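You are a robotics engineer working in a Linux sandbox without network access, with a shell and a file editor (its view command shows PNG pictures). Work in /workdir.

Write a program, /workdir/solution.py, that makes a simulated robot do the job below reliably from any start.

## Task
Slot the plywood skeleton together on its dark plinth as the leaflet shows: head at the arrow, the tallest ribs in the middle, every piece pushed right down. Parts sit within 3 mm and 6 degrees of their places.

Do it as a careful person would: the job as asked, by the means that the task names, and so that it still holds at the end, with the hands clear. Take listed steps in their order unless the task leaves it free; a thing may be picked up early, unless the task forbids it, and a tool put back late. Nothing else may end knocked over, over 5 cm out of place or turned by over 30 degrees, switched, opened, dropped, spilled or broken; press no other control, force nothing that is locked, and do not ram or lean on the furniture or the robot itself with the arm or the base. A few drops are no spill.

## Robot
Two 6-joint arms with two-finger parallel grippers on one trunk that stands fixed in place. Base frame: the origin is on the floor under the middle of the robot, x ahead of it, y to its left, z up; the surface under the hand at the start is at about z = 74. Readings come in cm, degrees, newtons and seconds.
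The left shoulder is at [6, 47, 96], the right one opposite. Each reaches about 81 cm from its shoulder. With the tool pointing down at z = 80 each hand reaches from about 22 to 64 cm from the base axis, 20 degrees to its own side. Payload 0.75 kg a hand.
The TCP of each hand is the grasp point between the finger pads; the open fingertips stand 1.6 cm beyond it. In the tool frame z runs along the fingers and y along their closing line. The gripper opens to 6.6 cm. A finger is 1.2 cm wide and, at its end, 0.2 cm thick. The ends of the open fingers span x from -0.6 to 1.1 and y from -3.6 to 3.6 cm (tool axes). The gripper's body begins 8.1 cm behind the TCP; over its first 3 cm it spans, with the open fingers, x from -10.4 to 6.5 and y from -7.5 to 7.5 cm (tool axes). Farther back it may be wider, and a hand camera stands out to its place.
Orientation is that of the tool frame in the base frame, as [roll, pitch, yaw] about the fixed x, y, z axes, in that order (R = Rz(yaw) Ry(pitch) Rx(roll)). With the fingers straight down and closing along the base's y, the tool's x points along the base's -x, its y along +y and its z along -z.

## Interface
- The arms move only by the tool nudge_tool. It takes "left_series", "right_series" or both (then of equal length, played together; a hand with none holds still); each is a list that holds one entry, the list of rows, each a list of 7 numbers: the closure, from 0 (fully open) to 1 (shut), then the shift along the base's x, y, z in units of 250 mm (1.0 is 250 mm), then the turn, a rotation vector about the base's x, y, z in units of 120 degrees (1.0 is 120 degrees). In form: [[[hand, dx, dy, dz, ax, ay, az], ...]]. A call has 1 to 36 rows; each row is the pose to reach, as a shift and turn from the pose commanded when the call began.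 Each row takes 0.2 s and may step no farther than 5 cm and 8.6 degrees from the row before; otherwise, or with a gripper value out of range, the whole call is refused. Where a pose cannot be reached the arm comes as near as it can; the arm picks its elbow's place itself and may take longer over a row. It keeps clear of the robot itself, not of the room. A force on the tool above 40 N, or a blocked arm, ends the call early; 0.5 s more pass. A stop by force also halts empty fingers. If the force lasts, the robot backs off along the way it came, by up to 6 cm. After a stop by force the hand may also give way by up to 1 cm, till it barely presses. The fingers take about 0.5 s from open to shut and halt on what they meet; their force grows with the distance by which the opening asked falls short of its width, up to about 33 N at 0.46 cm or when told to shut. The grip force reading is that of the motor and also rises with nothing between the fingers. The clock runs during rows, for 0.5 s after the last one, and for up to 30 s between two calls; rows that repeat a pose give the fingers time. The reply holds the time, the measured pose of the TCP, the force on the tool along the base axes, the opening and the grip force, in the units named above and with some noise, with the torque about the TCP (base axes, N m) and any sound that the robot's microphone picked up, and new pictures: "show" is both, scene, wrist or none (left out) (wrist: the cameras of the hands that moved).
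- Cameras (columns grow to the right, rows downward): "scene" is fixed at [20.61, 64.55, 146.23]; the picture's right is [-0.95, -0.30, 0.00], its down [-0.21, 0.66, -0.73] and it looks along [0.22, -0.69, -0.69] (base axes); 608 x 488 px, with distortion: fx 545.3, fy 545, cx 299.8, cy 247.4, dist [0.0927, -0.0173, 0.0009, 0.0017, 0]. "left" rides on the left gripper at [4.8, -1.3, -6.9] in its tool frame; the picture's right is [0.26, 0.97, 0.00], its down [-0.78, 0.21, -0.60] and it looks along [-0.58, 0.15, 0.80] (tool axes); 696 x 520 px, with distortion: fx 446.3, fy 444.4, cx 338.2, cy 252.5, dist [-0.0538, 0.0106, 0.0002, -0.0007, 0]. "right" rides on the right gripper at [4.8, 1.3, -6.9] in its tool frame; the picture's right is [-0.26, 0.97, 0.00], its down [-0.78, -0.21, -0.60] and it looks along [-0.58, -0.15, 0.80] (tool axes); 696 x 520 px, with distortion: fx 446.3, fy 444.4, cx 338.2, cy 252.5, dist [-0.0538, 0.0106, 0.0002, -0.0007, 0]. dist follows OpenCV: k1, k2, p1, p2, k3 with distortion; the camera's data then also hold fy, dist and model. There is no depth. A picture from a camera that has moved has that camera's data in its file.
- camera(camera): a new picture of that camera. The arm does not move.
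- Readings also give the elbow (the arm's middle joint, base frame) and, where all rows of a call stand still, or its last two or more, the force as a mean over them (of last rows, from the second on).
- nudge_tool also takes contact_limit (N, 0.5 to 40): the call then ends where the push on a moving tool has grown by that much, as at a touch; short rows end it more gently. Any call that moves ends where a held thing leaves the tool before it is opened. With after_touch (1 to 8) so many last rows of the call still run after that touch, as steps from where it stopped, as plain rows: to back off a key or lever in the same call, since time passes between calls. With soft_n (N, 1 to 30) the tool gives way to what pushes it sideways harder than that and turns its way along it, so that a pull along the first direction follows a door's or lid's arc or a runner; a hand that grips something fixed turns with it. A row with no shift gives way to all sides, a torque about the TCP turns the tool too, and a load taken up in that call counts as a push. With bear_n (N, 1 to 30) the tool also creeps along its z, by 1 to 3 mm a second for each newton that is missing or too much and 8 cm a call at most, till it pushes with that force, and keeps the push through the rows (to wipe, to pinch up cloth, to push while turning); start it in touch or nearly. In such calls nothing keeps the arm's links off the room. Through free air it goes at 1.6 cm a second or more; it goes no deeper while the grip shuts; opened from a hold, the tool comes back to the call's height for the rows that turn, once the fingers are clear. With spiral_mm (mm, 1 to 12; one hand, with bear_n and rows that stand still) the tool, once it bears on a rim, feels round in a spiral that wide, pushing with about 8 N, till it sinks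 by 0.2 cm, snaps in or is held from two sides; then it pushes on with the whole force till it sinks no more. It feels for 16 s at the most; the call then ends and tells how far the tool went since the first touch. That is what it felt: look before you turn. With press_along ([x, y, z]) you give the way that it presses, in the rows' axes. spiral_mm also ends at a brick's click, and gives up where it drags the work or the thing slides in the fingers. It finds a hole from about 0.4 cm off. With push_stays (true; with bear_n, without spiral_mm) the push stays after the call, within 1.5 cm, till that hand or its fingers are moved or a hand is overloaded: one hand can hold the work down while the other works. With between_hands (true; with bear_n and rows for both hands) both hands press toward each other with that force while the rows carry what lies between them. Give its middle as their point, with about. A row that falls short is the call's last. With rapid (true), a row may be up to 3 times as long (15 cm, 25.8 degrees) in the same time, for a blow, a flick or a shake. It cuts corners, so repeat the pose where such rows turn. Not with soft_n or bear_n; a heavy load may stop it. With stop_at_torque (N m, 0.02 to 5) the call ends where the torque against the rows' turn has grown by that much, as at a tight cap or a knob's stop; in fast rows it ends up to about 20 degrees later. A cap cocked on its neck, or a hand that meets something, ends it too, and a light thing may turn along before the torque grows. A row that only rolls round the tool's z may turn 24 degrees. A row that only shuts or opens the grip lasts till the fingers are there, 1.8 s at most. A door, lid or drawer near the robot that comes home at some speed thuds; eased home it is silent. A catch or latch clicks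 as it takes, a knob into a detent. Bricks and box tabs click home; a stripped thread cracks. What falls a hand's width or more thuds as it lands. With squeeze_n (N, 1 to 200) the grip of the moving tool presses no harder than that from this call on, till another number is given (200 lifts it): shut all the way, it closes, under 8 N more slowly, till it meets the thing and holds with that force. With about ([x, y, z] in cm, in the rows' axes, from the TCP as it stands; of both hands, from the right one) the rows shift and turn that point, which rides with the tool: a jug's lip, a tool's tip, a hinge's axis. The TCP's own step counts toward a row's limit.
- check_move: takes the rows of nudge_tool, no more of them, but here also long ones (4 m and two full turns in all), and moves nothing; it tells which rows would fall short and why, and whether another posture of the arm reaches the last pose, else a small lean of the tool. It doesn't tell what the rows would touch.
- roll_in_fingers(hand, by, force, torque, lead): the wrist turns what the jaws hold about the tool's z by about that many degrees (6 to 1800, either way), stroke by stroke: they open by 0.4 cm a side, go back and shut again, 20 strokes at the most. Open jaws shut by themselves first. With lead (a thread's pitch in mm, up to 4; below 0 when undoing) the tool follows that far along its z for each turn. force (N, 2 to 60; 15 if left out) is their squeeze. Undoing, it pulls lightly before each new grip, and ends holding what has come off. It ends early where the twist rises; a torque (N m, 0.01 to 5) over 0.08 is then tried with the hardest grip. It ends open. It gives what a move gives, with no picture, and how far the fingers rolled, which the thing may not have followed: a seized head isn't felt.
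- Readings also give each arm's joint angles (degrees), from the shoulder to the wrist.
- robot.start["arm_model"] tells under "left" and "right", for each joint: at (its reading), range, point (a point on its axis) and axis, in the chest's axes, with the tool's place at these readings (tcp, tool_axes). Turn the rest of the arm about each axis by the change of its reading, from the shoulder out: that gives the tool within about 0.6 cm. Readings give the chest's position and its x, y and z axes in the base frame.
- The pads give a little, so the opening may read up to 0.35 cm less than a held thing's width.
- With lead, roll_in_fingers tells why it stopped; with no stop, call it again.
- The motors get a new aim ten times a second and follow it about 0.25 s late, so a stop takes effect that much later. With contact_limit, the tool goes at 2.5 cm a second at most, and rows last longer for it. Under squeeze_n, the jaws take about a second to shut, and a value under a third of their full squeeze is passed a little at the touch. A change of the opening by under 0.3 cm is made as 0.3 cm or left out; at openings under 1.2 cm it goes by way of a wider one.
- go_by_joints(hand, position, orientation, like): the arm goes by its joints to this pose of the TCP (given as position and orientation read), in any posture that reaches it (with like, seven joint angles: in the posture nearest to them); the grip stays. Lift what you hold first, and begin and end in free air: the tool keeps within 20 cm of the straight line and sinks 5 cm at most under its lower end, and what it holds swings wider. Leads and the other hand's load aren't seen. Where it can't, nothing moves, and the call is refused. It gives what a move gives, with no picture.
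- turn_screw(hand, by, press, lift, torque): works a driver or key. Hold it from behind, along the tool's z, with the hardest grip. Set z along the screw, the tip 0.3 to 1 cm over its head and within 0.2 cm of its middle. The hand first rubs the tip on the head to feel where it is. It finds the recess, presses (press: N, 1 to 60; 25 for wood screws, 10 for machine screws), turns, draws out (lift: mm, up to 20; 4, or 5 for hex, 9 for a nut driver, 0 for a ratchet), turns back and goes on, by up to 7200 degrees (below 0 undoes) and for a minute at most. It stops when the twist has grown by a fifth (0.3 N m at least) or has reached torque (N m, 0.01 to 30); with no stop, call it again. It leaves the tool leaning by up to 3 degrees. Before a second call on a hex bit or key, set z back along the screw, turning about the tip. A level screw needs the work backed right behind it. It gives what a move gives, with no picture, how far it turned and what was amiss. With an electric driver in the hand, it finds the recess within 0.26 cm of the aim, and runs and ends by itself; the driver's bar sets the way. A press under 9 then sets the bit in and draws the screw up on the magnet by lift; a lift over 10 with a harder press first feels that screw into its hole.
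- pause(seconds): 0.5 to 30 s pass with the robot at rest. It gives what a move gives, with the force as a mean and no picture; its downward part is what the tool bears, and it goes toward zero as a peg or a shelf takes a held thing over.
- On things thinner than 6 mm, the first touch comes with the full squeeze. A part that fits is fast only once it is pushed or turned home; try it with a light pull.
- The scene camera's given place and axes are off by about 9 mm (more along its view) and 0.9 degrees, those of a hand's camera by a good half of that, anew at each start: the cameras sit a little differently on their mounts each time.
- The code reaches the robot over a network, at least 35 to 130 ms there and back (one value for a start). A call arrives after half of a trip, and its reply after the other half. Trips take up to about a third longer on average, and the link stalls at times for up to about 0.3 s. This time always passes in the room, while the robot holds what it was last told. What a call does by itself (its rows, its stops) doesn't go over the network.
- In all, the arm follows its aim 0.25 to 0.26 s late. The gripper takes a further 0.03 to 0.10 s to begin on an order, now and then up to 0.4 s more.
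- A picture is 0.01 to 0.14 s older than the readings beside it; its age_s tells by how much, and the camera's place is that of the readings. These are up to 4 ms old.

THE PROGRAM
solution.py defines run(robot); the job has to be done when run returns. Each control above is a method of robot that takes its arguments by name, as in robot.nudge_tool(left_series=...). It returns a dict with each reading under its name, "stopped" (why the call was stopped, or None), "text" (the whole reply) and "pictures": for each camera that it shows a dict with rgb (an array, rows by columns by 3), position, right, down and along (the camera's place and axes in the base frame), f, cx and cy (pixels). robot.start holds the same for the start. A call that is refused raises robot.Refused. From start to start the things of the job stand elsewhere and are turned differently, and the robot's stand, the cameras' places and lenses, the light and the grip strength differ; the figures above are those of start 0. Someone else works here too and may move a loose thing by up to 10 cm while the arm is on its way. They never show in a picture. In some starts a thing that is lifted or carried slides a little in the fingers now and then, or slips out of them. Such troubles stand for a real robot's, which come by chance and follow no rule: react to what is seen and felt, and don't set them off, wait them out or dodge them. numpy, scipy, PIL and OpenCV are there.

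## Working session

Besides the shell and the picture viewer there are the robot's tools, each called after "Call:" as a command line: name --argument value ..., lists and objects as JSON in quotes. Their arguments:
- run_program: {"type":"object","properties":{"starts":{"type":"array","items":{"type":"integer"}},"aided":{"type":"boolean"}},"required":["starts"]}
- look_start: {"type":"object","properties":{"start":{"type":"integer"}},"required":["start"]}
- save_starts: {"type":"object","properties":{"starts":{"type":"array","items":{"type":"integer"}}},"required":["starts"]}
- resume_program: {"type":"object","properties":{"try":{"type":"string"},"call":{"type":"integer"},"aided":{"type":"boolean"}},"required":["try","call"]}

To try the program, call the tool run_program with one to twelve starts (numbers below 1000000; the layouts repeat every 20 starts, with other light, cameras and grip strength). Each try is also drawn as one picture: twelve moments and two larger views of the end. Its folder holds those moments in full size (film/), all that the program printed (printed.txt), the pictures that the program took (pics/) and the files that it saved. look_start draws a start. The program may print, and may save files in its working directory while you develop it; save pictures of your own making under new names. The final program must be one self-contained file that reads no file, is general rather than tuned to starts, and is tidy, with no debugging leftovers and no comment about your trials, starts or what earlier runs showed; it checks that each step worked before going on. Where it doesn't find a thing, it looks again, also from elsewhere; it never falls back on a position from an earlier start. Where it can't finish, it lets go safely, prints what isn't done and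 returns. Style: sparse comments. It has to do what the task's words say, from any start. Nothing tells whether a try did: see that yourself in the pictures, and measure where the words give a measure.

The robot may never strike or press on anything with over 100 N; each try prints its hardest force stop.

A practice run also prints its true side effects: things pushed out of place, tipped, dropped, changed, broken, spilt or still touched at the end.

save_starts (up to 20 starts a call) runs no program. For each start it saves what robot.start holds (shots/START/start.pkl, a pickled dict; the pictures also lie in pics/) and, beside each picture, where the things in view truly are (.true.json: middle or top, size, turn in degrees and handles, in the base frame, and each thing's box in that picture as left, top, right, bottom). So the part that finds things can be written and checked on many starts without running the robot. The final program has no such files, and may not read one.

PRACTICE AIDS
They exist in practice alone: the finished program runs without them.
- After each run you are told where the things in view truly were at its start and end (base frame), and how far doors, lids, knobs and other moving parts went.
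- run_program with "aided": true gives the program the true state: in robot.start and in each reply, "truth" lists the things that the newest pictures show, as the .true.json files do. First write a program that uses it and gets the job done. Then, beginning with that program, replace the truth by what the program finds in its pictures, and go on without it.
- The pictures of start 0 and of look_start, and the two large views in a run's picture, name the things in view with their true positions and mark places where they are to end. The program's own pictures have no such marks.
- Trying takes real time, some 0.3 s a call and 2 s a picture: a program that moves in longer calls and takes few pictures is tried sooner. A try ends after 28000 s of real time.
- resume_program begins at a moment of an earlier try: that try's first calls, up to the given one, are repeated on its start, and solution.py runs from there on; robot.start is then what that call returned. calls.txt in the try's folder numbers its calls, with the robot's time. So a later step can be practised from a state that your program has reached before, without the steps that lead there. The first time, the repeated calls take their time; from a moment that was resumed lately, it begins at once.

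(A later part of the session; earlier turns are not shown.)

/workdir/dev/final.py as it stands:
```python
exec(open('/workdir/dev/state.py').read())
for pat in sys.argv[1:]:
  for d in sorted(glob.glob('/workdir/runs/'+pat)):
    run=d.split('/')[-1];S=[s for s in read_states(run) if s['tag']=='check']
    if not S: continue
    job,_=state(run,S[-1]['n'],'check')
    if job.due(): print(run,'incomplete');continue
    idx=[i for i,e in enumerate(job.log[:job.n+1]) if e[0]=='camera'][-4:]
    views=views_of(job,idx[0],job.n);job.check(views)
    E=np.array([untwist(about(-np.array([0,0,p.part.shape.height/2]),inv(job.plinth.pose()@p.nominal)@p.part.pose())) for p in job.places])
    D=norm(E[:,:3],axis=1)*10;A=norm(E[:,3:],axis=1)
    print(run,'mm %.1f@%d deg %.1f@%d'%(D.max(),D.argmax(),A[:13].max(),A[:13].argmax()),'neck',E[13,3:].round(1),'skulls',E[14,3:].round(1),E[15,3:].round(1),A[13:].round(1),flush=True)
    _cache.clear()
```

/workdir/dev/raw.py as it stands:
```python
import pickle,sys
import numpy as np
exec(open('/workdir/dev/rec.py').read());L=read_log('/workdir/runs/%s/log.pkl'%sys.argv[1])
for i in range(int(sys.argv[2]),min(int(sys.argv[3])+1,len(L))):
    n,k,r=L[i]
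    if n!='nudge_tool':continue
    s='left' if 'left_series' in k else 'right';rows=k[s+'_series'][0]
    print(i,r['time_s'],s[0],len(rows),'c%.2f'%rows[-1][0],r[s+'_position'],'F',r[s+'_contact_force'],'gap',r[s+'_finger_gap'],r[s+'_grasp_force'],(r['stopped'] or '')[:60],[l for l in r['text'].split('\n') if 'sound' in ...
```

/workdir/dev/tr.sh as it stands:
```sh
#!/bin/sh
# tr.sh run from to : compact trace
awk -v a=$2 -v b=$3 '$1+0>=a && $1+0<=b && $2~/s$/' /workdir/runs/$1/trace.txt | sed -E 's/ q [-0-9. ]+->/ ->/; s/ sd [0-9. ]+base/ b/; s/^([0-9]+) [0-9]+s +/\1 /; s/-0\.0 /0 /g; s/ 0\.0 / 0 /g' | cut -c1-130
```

Call:
run_program --starts '[110,99,97,82,83,84,85]'

```text
start 110: the program ran to its end; ended at 1021 s after 642 calls; force stops 0; side effects: none; picture: runs/032_start110/film.png
truly, at the start (base frame, cm): dark plinth middle [48.8, -6.3, 74.7], turned -95.0 degrees; pair of legs middle [32.4, -8.4, 78.0], turned -94.0 degrees; pair of legs middle [34.9, -20.5, 78.0], turned -92.0 degrees; backbone middle [60.0, -12.3, 77.0], turned -93.0 degrees; shortest rib middle [33.7, 9.6, 78.0], turned -94.0 degrees; short rib middle [34.5, -34.9, 78.9], turned -92.0 degrees; tall rib middle [32.9, -1.2, 79.8], turned -94.0 degrees; tallest rib middle [34.2, 16.8, 80.7], turned -94.0 degrees; tallest rib middle [34.7, -27.7, 80.7], turned -92.0 degrees; tall rib middle [34.4, -38.5, 79.8], turned -92.0 degrees; short rib middle [33.2, 2.4, 78.9], turned -94.0 degrees; shortest rib middle [32.7, -4.8, 78.0], turned -94.0 degrees; tail bone middle [33.9, 13.2, 76.5], turned -94.0 degrees; tail bone middle [34.6, -31.3, 76.5], turned -92.0 degrees; neck crosspiece middle [34.8, -24.1, 75.9], turned -92.0 degrees; skull half middle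 [33.4, 6.0, 76.3], turned -4.0 degrees
truly, at the end (base frame, cm): dark plinth middle [48.8, -6.3, 74.7], turned -95.0 degrees; pair of legs middle [49.6, 2.6, 78.0], turned -95.0 degrees; pair of legs middle [47.9, -15.3, 78.0], turned -95.0 degrees; backbone middle [48.6, -7.5, 80.8], turned -95.0 degrees; shortest rib middle [49.4, 0.7, 81.5], turned -95.0 degrees; short rib middle [49.2, -1.3, 82.4], turned -95.0 degrees; tall rib middle [48.5, -9.3, 83.3], turned -95.0 degrees; tallest rib middle [48.8, -5.3, 84.2], turned -95.0 degrees; tallest rib middle [48.7, -7.3, 84.2], turned -95.0 degrees; tall rib middle [49.0, -3.3, 83.3], turned -95.0 degrees; short rib middle [48.3, -11.3, 82.4], turned -95.0 degrees; shortest rib middle [48.1, -13.3, 81.5], turned -95.0 degrees; tail bone middle [47.7, -17.9, 81.2], turned -95.0 degrees; tail bone middle [47.5, -20.3, 80.2], turned -95.0 degrees; neck crosspiece middle [49.9, 7.0, 82.6], turned -93.0 degrees; skull half middle [48.6, 8.3, 83.3], turned -93.0 degrees
642 The skeleton is complete.
real 1087 cpu 180 p1 p1 b1 A1 A1 B1 B1 C1 C1 D1 D1 t1 t1 t1 n1 n1 s1 s1 s1

start 99: the program ran to its end; ended at 1026 s after 657 calls; force stops 0; side effects: none; picture: runs/032_start99/film.png
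truly, at the start (base frame, cm): dark plinth middle [42.2, -6.1, 74.7], turned -82.0 degrees; pair of legs middle [28.8, -5.3, 78.0], turned -86.0 degrees; pair of legs middle [27.0, -19.9, 78.0], turned -87.0 degrees; backbone middle [56.1, -8.4, 77.0], turned -102.0 degrees; shortest rib middle [27.5, 12.6, 78.0], turned -86.0 degrees; short rib middle [27.8, -34.3, 78.9], turned -87.0 degrees; tall rib middle [28.3, 1.9, 79.8], turned -86.0 degrees; tallest rib middle [27.0, 19.8, 80.7], turned -86.0 degrees; tallest rib middle [27.4, -27.1, 80.7], turned -87.0 degrees; tall rib middle [28.1, -37.9, 79.8], turned -87.0 degrees; short rib middle [28.0, 5.5, 78.9], turned -86.0 degrees; shortest rib middle [28.5, -1.7, 78.0], turned -86.0 degrees; tail bone middle [27.2, 16.2, 76.5], turned -86.0 degrees; tail bone middle [27.6, -30.7, 76.5], turned -87.0 degrees; neck crosspiece middle [27.2, -23.5, 75.9], turned -87.0 degrees; skull half middle [27.7, 9.0, 76.3], turned 4.0 degrees
truly, at the end (base frame, cm): dark plinth middle [42.2, -6.1, 74.7], turned -82.0 degrees; pair of legs middle [43.3, -15.1, 78.0], turned -82.0 degrees; pair of legs middle [41.0, 2.8, 78.0], turned -82.0 degrees; backbone middle [42.3, -7.3, 80.8], turned -83.0 degrees; shortest rib middle [41.2, 0.8, 81.5], turned 97.0 degrees; short rib middle [42.8, -11.1, 82.4], turned -83.0 degrees; tall rib middle [41.8, -3.2, 83.3], turned -83.0 degrees; tallest rib middle [42.0, -5.2, 84.2], turned -82.0 degrees; tallest rib middle [42.3, -7.1, 84.2], turned -83.0 degrees; tall rib middle [42.5, -9.1, 83.3], turned -83.0 degrees; short rib middle [41.5, -1.2, 82.4], turned -83.0 degrees; shortest rib middle [43.1, -13.1, 81.5], turned -83.0 degrees; tail bone middle [43.6, -17.7, 81.2],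 turned -83.0 degrees; tail bone middle [44.0, -20.0, 80.2], turned -83.0 degrees; neck crosspiece middle [40.4, 7.1, 82.6], turned -83.0 degrees; skull half middle [41.7, 8.5, 83.3], turned -83.0 degrees
657 The skeleton is complete.
real 1122 cpu 190 p1 p1 b1 A1 A1 B1 B1 C1 C1 D1 D1 t1 t1 t1 n1 n1 s1 s1 s1

start 97: the program ran to its end; ended at 995 s after 622 calls; force stops 0; side effects: none; picture: runs/032_start97/film.png
truly, at the start (base frame, cm): dark plinth middle [43.9, 1.1, 74.7], turned -94.0 degrees; pair of legs middle [30.7, 7.1, 78.0], turned -84.0 degrees; pair of legs middle [28.1, -0.7, 78.0], turned -92.0 degrees; backbone middle [55.8, 6.8, 77.0], turned -91.0 degrees; shortest rib middle [28.9, 25.0, 78.0], turned -84.0 degrees; short rib middle [27.5, -15.1, 78.9], turned -92.0 degrees; tall rib middle [30.0, 14.3, 79.8], turned -84.0 degrees; tallest rib middle [28.1, 32.2, 80.7], turned -84.0 degrees; tallest rib middle [27.8, -7.9, 80.7], turned -92.0 degrees; tall rib middle [27.4, -18.7, 79.8], turned -92.0 degrees; short rib middle [29.6, 17.9, 78.9], turned -84.0 degrees; shortest rib middle [30.3, 10.7, 78.0], turned -84.0 degrees; tail bone middle [28.5, 28.6, 76.5], turned -84.0 degrees; tail bone middle [27.7, -11.5, 76.5], turned -92.0 degrees; neck crosspiece middle [27.9, -4.3, 75.9], turned -92.0 degrees; skull half middle [29.2, 21.5, 76.3], turned 6.0 degrees
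truly, at the end (base frame, cm): dark plinth middle [43.9, 1.1, 74.7], turned -94.0 degrees; pair of legs middle [43.2, -7.9, 78.0], turned -94.0 degrees; pair of legs middle [44.6, 10.1, 78.0], turned -94.0 degrees; backbone middle [43.8, -0.1, 80.8], turned -95.0 degrees; shortest rib middle [43.3, -5.9, 81.5], turned 86.0 degrees; short rib middle [43.5, -3.9, 82.4], turned -94.0 degrees; tall rib middle [44.1, 4.1, 83.3], turned -94.0 degrees; tallest rib middle [43.8, 0.1, 84.2], turned -95.0 degrees; tallest rib middle [44.0, 2.1, 84.2], turned -95.0 degrees; tall rib middle [43.7, -1.9, 83.3], turned -95.0 degrees; short rib middle [44.3, 6.1, 82.4], turned -94.0 degrees; shortest rib middle [44.4, 8.1, 81.5], turned -95.0 degrees; tail bone middle [42.9, -10.5, 81.2], turned -95.0 degrees; tail bone middle [42.8, -12.9, 80.2], turned -95.0 degrees; neck crosspiece middle [44.9, 14.4, 82.6], turned -95.0 degrees; skull half middle [46.5, 15.5, 83.3], turned -95.0 degrees
622 The skeleton is complete.
real 1105 cpu 182 p1 p1 b1 A1 A1 B1 B1 C1 C1 D1 D1 t1 t1 t1 n1 s1 s1 s1

start 82: the program ran to its end; ended at 1112 s after 719 calls; force stops 0; side effects: none; picture: runs/032_start82/film.png
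truly, at the start (base frame, cm): dark plinth middle [51.9, -4.1, 74.7], turned -89.0 degrees; pair of legs middle [36.8, -6.5, 78.0], turned -90.0 degrees; pair of legs middle [37.6, -12.2, 78.0], turned -86.0 degrees; backbone middle [63.2, -8.5, 77.0], turned -83.0 degrees; shortest rib middle [36.8, 11.5, 78.0], turned -90.0 degrees; short rib middle [38.6, -26.6, 78.9], turned -86.0 degrees; tall rib middle [36.8, 0.7, 79.8], turned -90.0 degrees; tallest rib middle [36.8, 18.7, 80.7], turned -90.0 degrees; tallest rib middle [38.1, -19.4, 80.7], turned -86.0 degrees; tall rib middle [38.8, -30.2, 79.8], turned -86.0 degrees; short rib middle [36.8, 4.3, 78.9], turned -90.0 degrees; shortest rib middle [36.8, -2.9, 78.0], turned -90.0 degrees; tail bone middle [36.8, 15.1, 76.5], turned -90.0 degrees; tail bone middle [38.4, -23.0, 76.5], turned -86.0 degrees; neck crosspiece middle [37.9, -15.8, 75.9], turned -86.0 degrees; skull half middle [36.8, 7.9, 76.3], turned 0.0 degrees
truly, at the end (base frame, cm): dark plinth middle [51.9, -4.1, 74.7], turned -89.0 degrees; pair of legs middle [51.7, 4.9, 78.0], turned -89.0 degrees; pair of legs middle [52.2, -13.1, 78.0], turned -89.0 degrees; backbone middle [52.0, -5.3, 80.8], turned -88.0 degrees; shortest rib middle [51.8, 2.9, 81.5], turned -89.0 degrees; short rib middle [51.8, 0.9, 82.4], turned -88.0 degrees; tall rib middle [52.0, -7.1, 83.3], turned -88.0 degrees; tallest rib middle [51.9, -3.1, 84.2], turned -88.0 degrees; tallest rib middle [52.0, -5.1, 84.2], turned -88.0 degrees; tall rib middle [51.8, -1.1, 83.3], turned -88.0 degrees; short rib middle [52.1, -9.1, 82.4], turned -88.0 degrees; shortest rib middle [52.1, -11.1, 81.5], turned -89.0 degrees; tail bone middle [52.3, -15.7, 81.2], turned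 -89.0 degrees; tail bone middle [52.3, -18.1, 80.2], turned -88.0 degrees; neck crosspiece middle [51.6, 9.3, 82.6], turned -85.0 degrees; skull half middle [50.1, 10.4, 83.3], turned -85.0 degrees
719 The skeleton is complete.
real 1212 cpu 201 p1 p1 b1 A'''1 A1 B1 B1 C1 C1 D1 D1 t1 t1 t1 n1 n1 s'2 s1 s1

start 83: the program ran to its end; ended at 1249 s after 464 calls; force stops 0; side effects: none; picture: runs/032_start83/film.png
truly, at the start (base frame, cm): dark plinth middle [41.6, 5.8, 74.7], turned -86.0 degrees; pair of legs middle [28.4, 14.2, 78.0], turned -88.0 degrees; pair of legs middle [26.5, -3.1, 78.0], turned -90.0 degrees; backbone middle [58.0, 7.8, 77.0], turned -99.0 degrees; shortest rib middle [27.7, 32.2, 78.0], turned -88.0 degrees; short rib middle [26.4, -17.5, 78.9], turned -90.0 degrees; tall rib middle [28.1, 21.4, 79.8], turned -88.0 degrees; tallest rib middle [27.4, 39.4, 80.7], turned -88.0 degrees; tallest rib middle [26.4, -10.3, 80.7], turned -90.0 degrees; tall rib middle [26.4, -21.1, 79.8], turned -90.0 degrees; short rib middle [28.0, 25.0, 78.9], turned -88.0 degrees; shortest rib middle [28.2, 17.8, 78.0], turned -88.0 degrees; tail bone middle [27.6, 35.8, 76.5], turned -88.0 degrees; tail bone middle [26.4, -13.9, 76.5], turned -90.0 degrees; neck crosspiece middle [26.5, -6.7, 75.9], turned -90.0 degrees; skull half middle [27.8, 28.6, 76.3], turned 2.0 degrees
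truly, at the end (base frame, cm): dark plinth middle [41.6, 5.8, 74.7], turned -87.0 degrees; pair of legs middle [41.1, 14.8, 78.0], turned -87.0 degrees; pair of legs middle [42.1, -3.1, 78.0], turned -87.0 degrees; backbone middle [53.3, 8.6, 74.3], turned -104.0 degrees; shortest rib middle [27.7, 32.2, 78.0], turned -88.0 degrees; short rib middle [26.4, -17.5, 78.9], turned -90.0 degrees; tall rib middle [28.1, 21.4, 79.8], turned -88.0 degrees; tallest rib middle [27.4, 39.4, 80.7], turned -88.0 degrees; tallest rib middle [26.4, -10.3, 80.7], turned -90.0 degrees; tall rib middle [26.4, -21.1, 79.8], turned -90.0 degrees; short rib middle [28.0, 25.0, 78.9], turned -88.0 degrees; shortest rib middle [28.2, 17.8, 78.0], turned -88.0 degrees; tail bone middle [27.6, 35.8, 76.5], turned -88.0 degrees; tail bone middle [26.4, -13.9, 76.5], turned -90.0 degrees; neck crosspiece middle [26.5, -6.7, 75.9], turned -90.0 degrees; skull half middle [27.8, 28.6, 76.3], turned 2.0 degrees
101 Trouble: the left arm was stopped in row 8 (left hand): the held thing left the tool; the commanded pose is now the measured one.
102 Trouble while putting back: the backbone slipped out of the fingers.
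143 Trouble: the backbone was not found.
183 Trouble: the backbone was not found.
223 Trouble: the backbone was not found.
263 Trouble: the backbone was not found.
303 Trouble: the backbone was not found.
343 Trouble: the backbone was not found.
383 Trouble: the backbone was not found.
423 Trouble: the backbone was not found.
463 Trouble: the backbone was not found.
464 Not done: the backbone is not in its place; the tallest rib is not in its place; the tallest rib is not in its place; the tall rib is not in its place; the tall rib is not in its place; the short rib is not in its place; the short rib is not in its place; the shortest rib is not in its place; the shortest rib is not in its place; the tail bone is not in its place; the tail bone is not in its place; the neck crosspiece is not in its place; the skull half is not in its place; the skull half is not in its place.
real 1184 cpu 343 p1 p1

start 84: the program ran to its end; ended at 1003 s after 619 calls; force stops 0; side effects: none; picture: runs/032_start84/film.png
truly, at the start (base frame, cm): dark plinth middle [48.8, 11.8, 74.7], turned -94.0 degrees; pair of legs middle [34.0, 19.0, 78.0], turned -92.0 degrees; pair of legs middle [33.5, 2.7, 78.0], turned -87.0 degrees; backbone middle [58.8, 7.8, 77.0], turned -90.0 degrees; shortest rib middle [34.6, 36.9, 78.0], turned -92.0 degrees; short rib middle [34.3, -11.7, 78.9], turned -87.0 degrees; tall rib middle [34.2, 26.1, 79.8], turned -92.0 degrees; tallest rib middle [34.9, 44.1, 80.7], turned -92.0 degrees; tallest rib middle [33.9, -4.5, 80.7], turned -87.0 degrees; tall rib middle [34.6, -15.3, 79.8], turned -87.0 degrees; short rib middle [34.4, 29.7, 78.9], turned -92.0 degrees; shortest rib middle [34.1, 22.6, 78.0], turned -92.0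 degrees; tail bone middle [34.8, 40.5, 76.5], turned -92.0 degrees; tail bone middle [34.1, -8.1, 76.5], turned -87.0 degrees; neck crosspiece middle [33.7, -0.9, 75.9], turned -87.0 degrees; skull half middle [34.4, 33.3, 76.3], turned -2.0 degrees
truly, at the end (base frame, cm): dark plinth middle [48.8, 11.8, 74.7], turned -94.0 degrees; pair of legs middle [49.4, 20.8, 78.0], turned -94.0 degrees; pair of legs middle [48.1, 2.9, 78.0], turned -94.0 degrees; backbone middle [48.7, 10.7, 80.8], turned -94.0 degrees; shortest rib middle [48.2, 4.9, 81.5], turned -96.0 degrees; short rib middle [48.4, 6.8, 82.4], turned -95.0 degrees; tall rib middle [49.0, 14.9, 83.3], turned -95.0 degrees; tallest rib middle [48.8, 12.9, 84.2], turned -94.0 degrees; tallest rib middle [48.7, 10.8, 84.2], turned -94.0 degrees; tall rib middle [48.5, 8.9, 83.3], turned -94.0 degrees; short rib middle [49.1, 16.8, 82.4], turned -94.0 degrees; shortest rib middle [49.3, 18.8, 81.5], turned -94.0 degrees; tail bone middle [47.9, 0.3, 81.2], turned -94.0 degrees; tail bone middle [47.7, -2.1, 80.2], turned -94.0 degrees; neck crosspiece middle [49.7, 25.2, 82.6], turned -92.0 degrees; skull half middle [48.4, 26.5, 83.3], turned -92.0 degrees
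619 The skeleton is complete.
real 1107 cpu 180 p1 p1 b1 A1 A'1 B1 B1 C1 C1 D1 D1 t1 t1 t1 n1 s1 s1 s1

start 85: the program ran to its end; ended at 1077 s after 698 calls; force stops 0; side effects: none; picture: runs/032_start85/film.png
truly, at the start (base frame, cm): dark plinth middle [43.5, -4.3, 74.7], turned -87.0 degrees; pair of legs middle [44.1, 11.9, 78.0], turned -70.0 degrees; pair of legs middle [28.4, -6.4, 78.0], turned -95.0 degrees; backbone middle [55.5, -0.1, 77.0], turned -88.0 degrees; shortest rib middle [37.9, 28.8, 78.0], turned -70.0 degrees; short rib middle [27.1, -20.8, 78.9], turned -95.0 degrees; tall rib middle [41.6, 18.7, 79.8], turned -70.0 degrees; tallest rib middle [35.5, 35.6, 80.7], turned -70.0 degrees; tallest rib middle [27.8, -13.6, 80.7], turned -95.0 degrees; tall rib middle [26.8, -24.4, 79.8], turned -95.0 degrees; short rib middle [40.4, 22.1, 78.9], turned -70.0 degrees; shortest rib middle [42.8, 15.3, 78.0], turned -70.0 degrees; tail bone middle [36.7, 32.2, 76.5], turned -70.0 degrees; tail bone middle [27.4, -17.2, 76.5], turned -95.0 degrees; neck crosspiece middle [28.1, -10.0, 75.9], turned -95.0 degrees; skull half middle [39.1, 25.4, 76.3], turned 20.0 degrees
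truly, at the end (base frame, cm): dark plinth middle [43.5, -4.3, 74.7], turned -87.0 degrees; pair of legs middle [43.1, 4.7, 78.0], turned -87.0 degrees; pair of legs middle [43.9, -13.3, 78.0], turned -87.0 degrees; backbone middle [43.6, -5.5, 80.8], turned -87.0 degrees; shortest rib middle [43.9, -11.3, 81.5], turned 92.0 degrees; short rib middle [43.8, -9.3, 82.4], turned -87.0 degrees; tall rib middle [43.4, -1.3, 83.3], turned -87.0 degrees; tallest rib middle [43.5, -3.3, 84.2], turned -87.0 degrees; tallest rib middle [43.6, -5.3, 84.2], turned -87.0 degrees; tall rib middle [43.7, -7.3, 83.3], turned -87.0 degrees; short rib middle [43.3, 0.7, 82.4], turned -87.0 degrees; shortest rib middle [43.2, 2.7, 81.5], turned -87.0 degrees; tail bone middle [44.1, -15.9, 81.2], turned -87.0 degrees; tail bone middle [44.2, -18.3, 80.2], turned -87.0 degrees; neck crosspiece middle [42.9, 9.0, 82.6], turned -87.0 degrees; skull half middle [44.2, 10.3, 83.3], turned -87.0 degrees
698 The skeleton is complete.
real 1163 cpu 198 p1 p2 b1 A1 A1 B1 B1 C1 C1 D1 D1 D1 t1 t1 t1 n1 n1 s1 s1 s1
```

View /workdir/runs/032_start83/film.png

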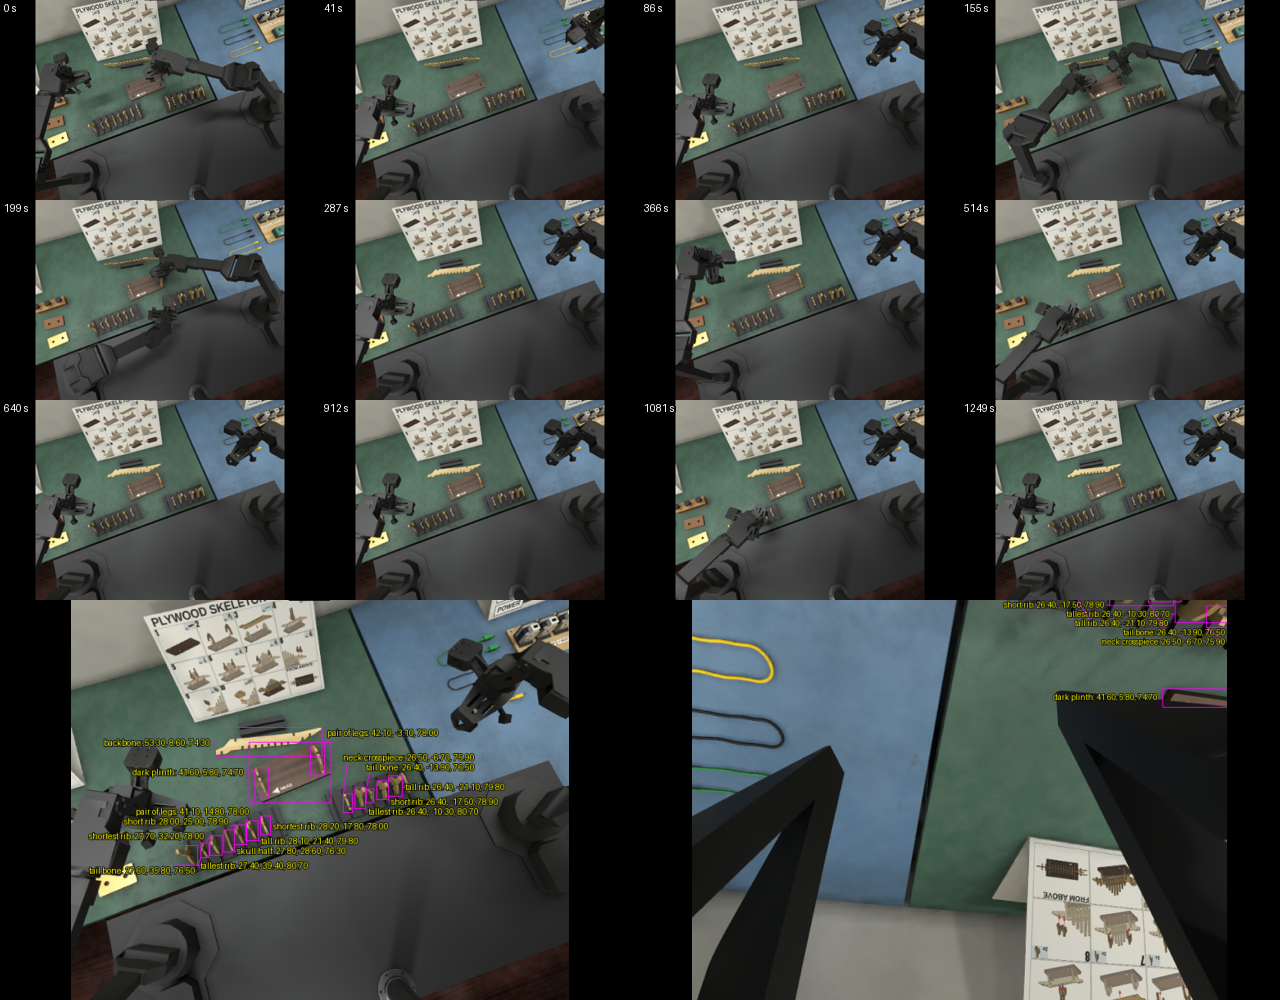

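```bash
cd /workdir && dev/tr.sh 032_start83 88 145 | cut -c1-200; python dev/raw.py 032_start83 99 102 | cut -c1-400; dev/final.py '032_*' 2>/dev/null || python dev/final.py '032_*'
```

```text
88 see l 997 err 0.3 0 -0.1 |0 -0.2 0 b 41.07 5.76 -86.8
89 mv1 lag 0.5 0.8 2.6 -> 0.8 1.0 -0.3 |0.3 -0.3 0.1
92 see l 998 err 0.2 0.1 -0.6 |0.3 0.5 0.2 b 41.08 5.80 -86.8
92 PICK backbone L w0.6(-2.0,2.0)t25 c1.5
95 see l 98
101 PRINT Trouble: the left arm was stopped in row 8 (left hand): the held thing left the tool; the commanded pose is now the meas
101 STOW
102 PRINT Trouble while putting back: the backbone slipped out of the fingers.
102 STOCK
125 CHECK faults [] worst 0.3 0.4 0.4 |0.1 0.1 0.1 at [0 1 1 1 0 0]
125 find_at backbone False
143 names views 18 margin [213 213 218] least [115 165 172]
143 PRINT Trouble: the backbone was not found.
143 STOW
143 STOCK
99 226.1 l 1 c0.71 [58.33, 11.2, 78.85] F [-22.1, 11.0, 3.3] gap 1.85 0.1  []
100 227.3 l 2 c1.00 [58.32, 11.22, 78.84] F [-14.9, 7.6, 4.0] gap 0.53 33.5  []
101 230.1 l 8 c1.00 [58.31, 11.19, 82.13] F [-16.5, 8.8, 0.1] gap 0.0 25.6 stopped in row 8 (left hand): the held thing left the tool;  []
102 231.1 l 2 c1.00 [58.32, 11.19, 82.15] F [-16.1, 7.2, -0.3] gap 0.0 26.2  []
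032_start110 mm 1.4@15 deg 0.7@11 neck [-1.4  0.2  2.5] skulls [-0.5 -4.   2.3] [-1.8 -3.6 -1.1] [2.8 4.7 4.2]
032_start82 mm 1.1@14 deg 1.1@12 neck [-0.5 -0.   3.6] skulls [ 0.2 -2.9  3.4] [-0.1 -1.8  0. ] [3.6 4.5 1.8]
032_start83 incomplete
032_start84 mm 1.3@15 deg 1.8@10 neck [-1.5  0.5  2.1] skulls [-0.8 -4.2  2.1] [-0.6 -3.6  0.5] [2.6 4.7 3.7]
032_start85 mm 0.9@15 deg 0.9@5 neck [-3.1 -0.4  0.4] skulls [ 0.1 -5.4  0.3] [ 0.7 -5.3  0.4] [3.2 5.4 5.4]
032_start97 mm 1.4@15 deg 0.9@6 neck [-2.3 -0.3 -1.3] skulls [ 0.  -4.9 -0.7] [-0.8 -5.3 -1.3] [2.7 4.9 5.5]
032_start99 mm 0.7@11 deg 1.0@12 neck [-2.9 -0.6  0. ] skulls [ 0.6 -5.4  0.2] [ 0.6 -5.8  0.3] [3.  5.4 5.8]
```

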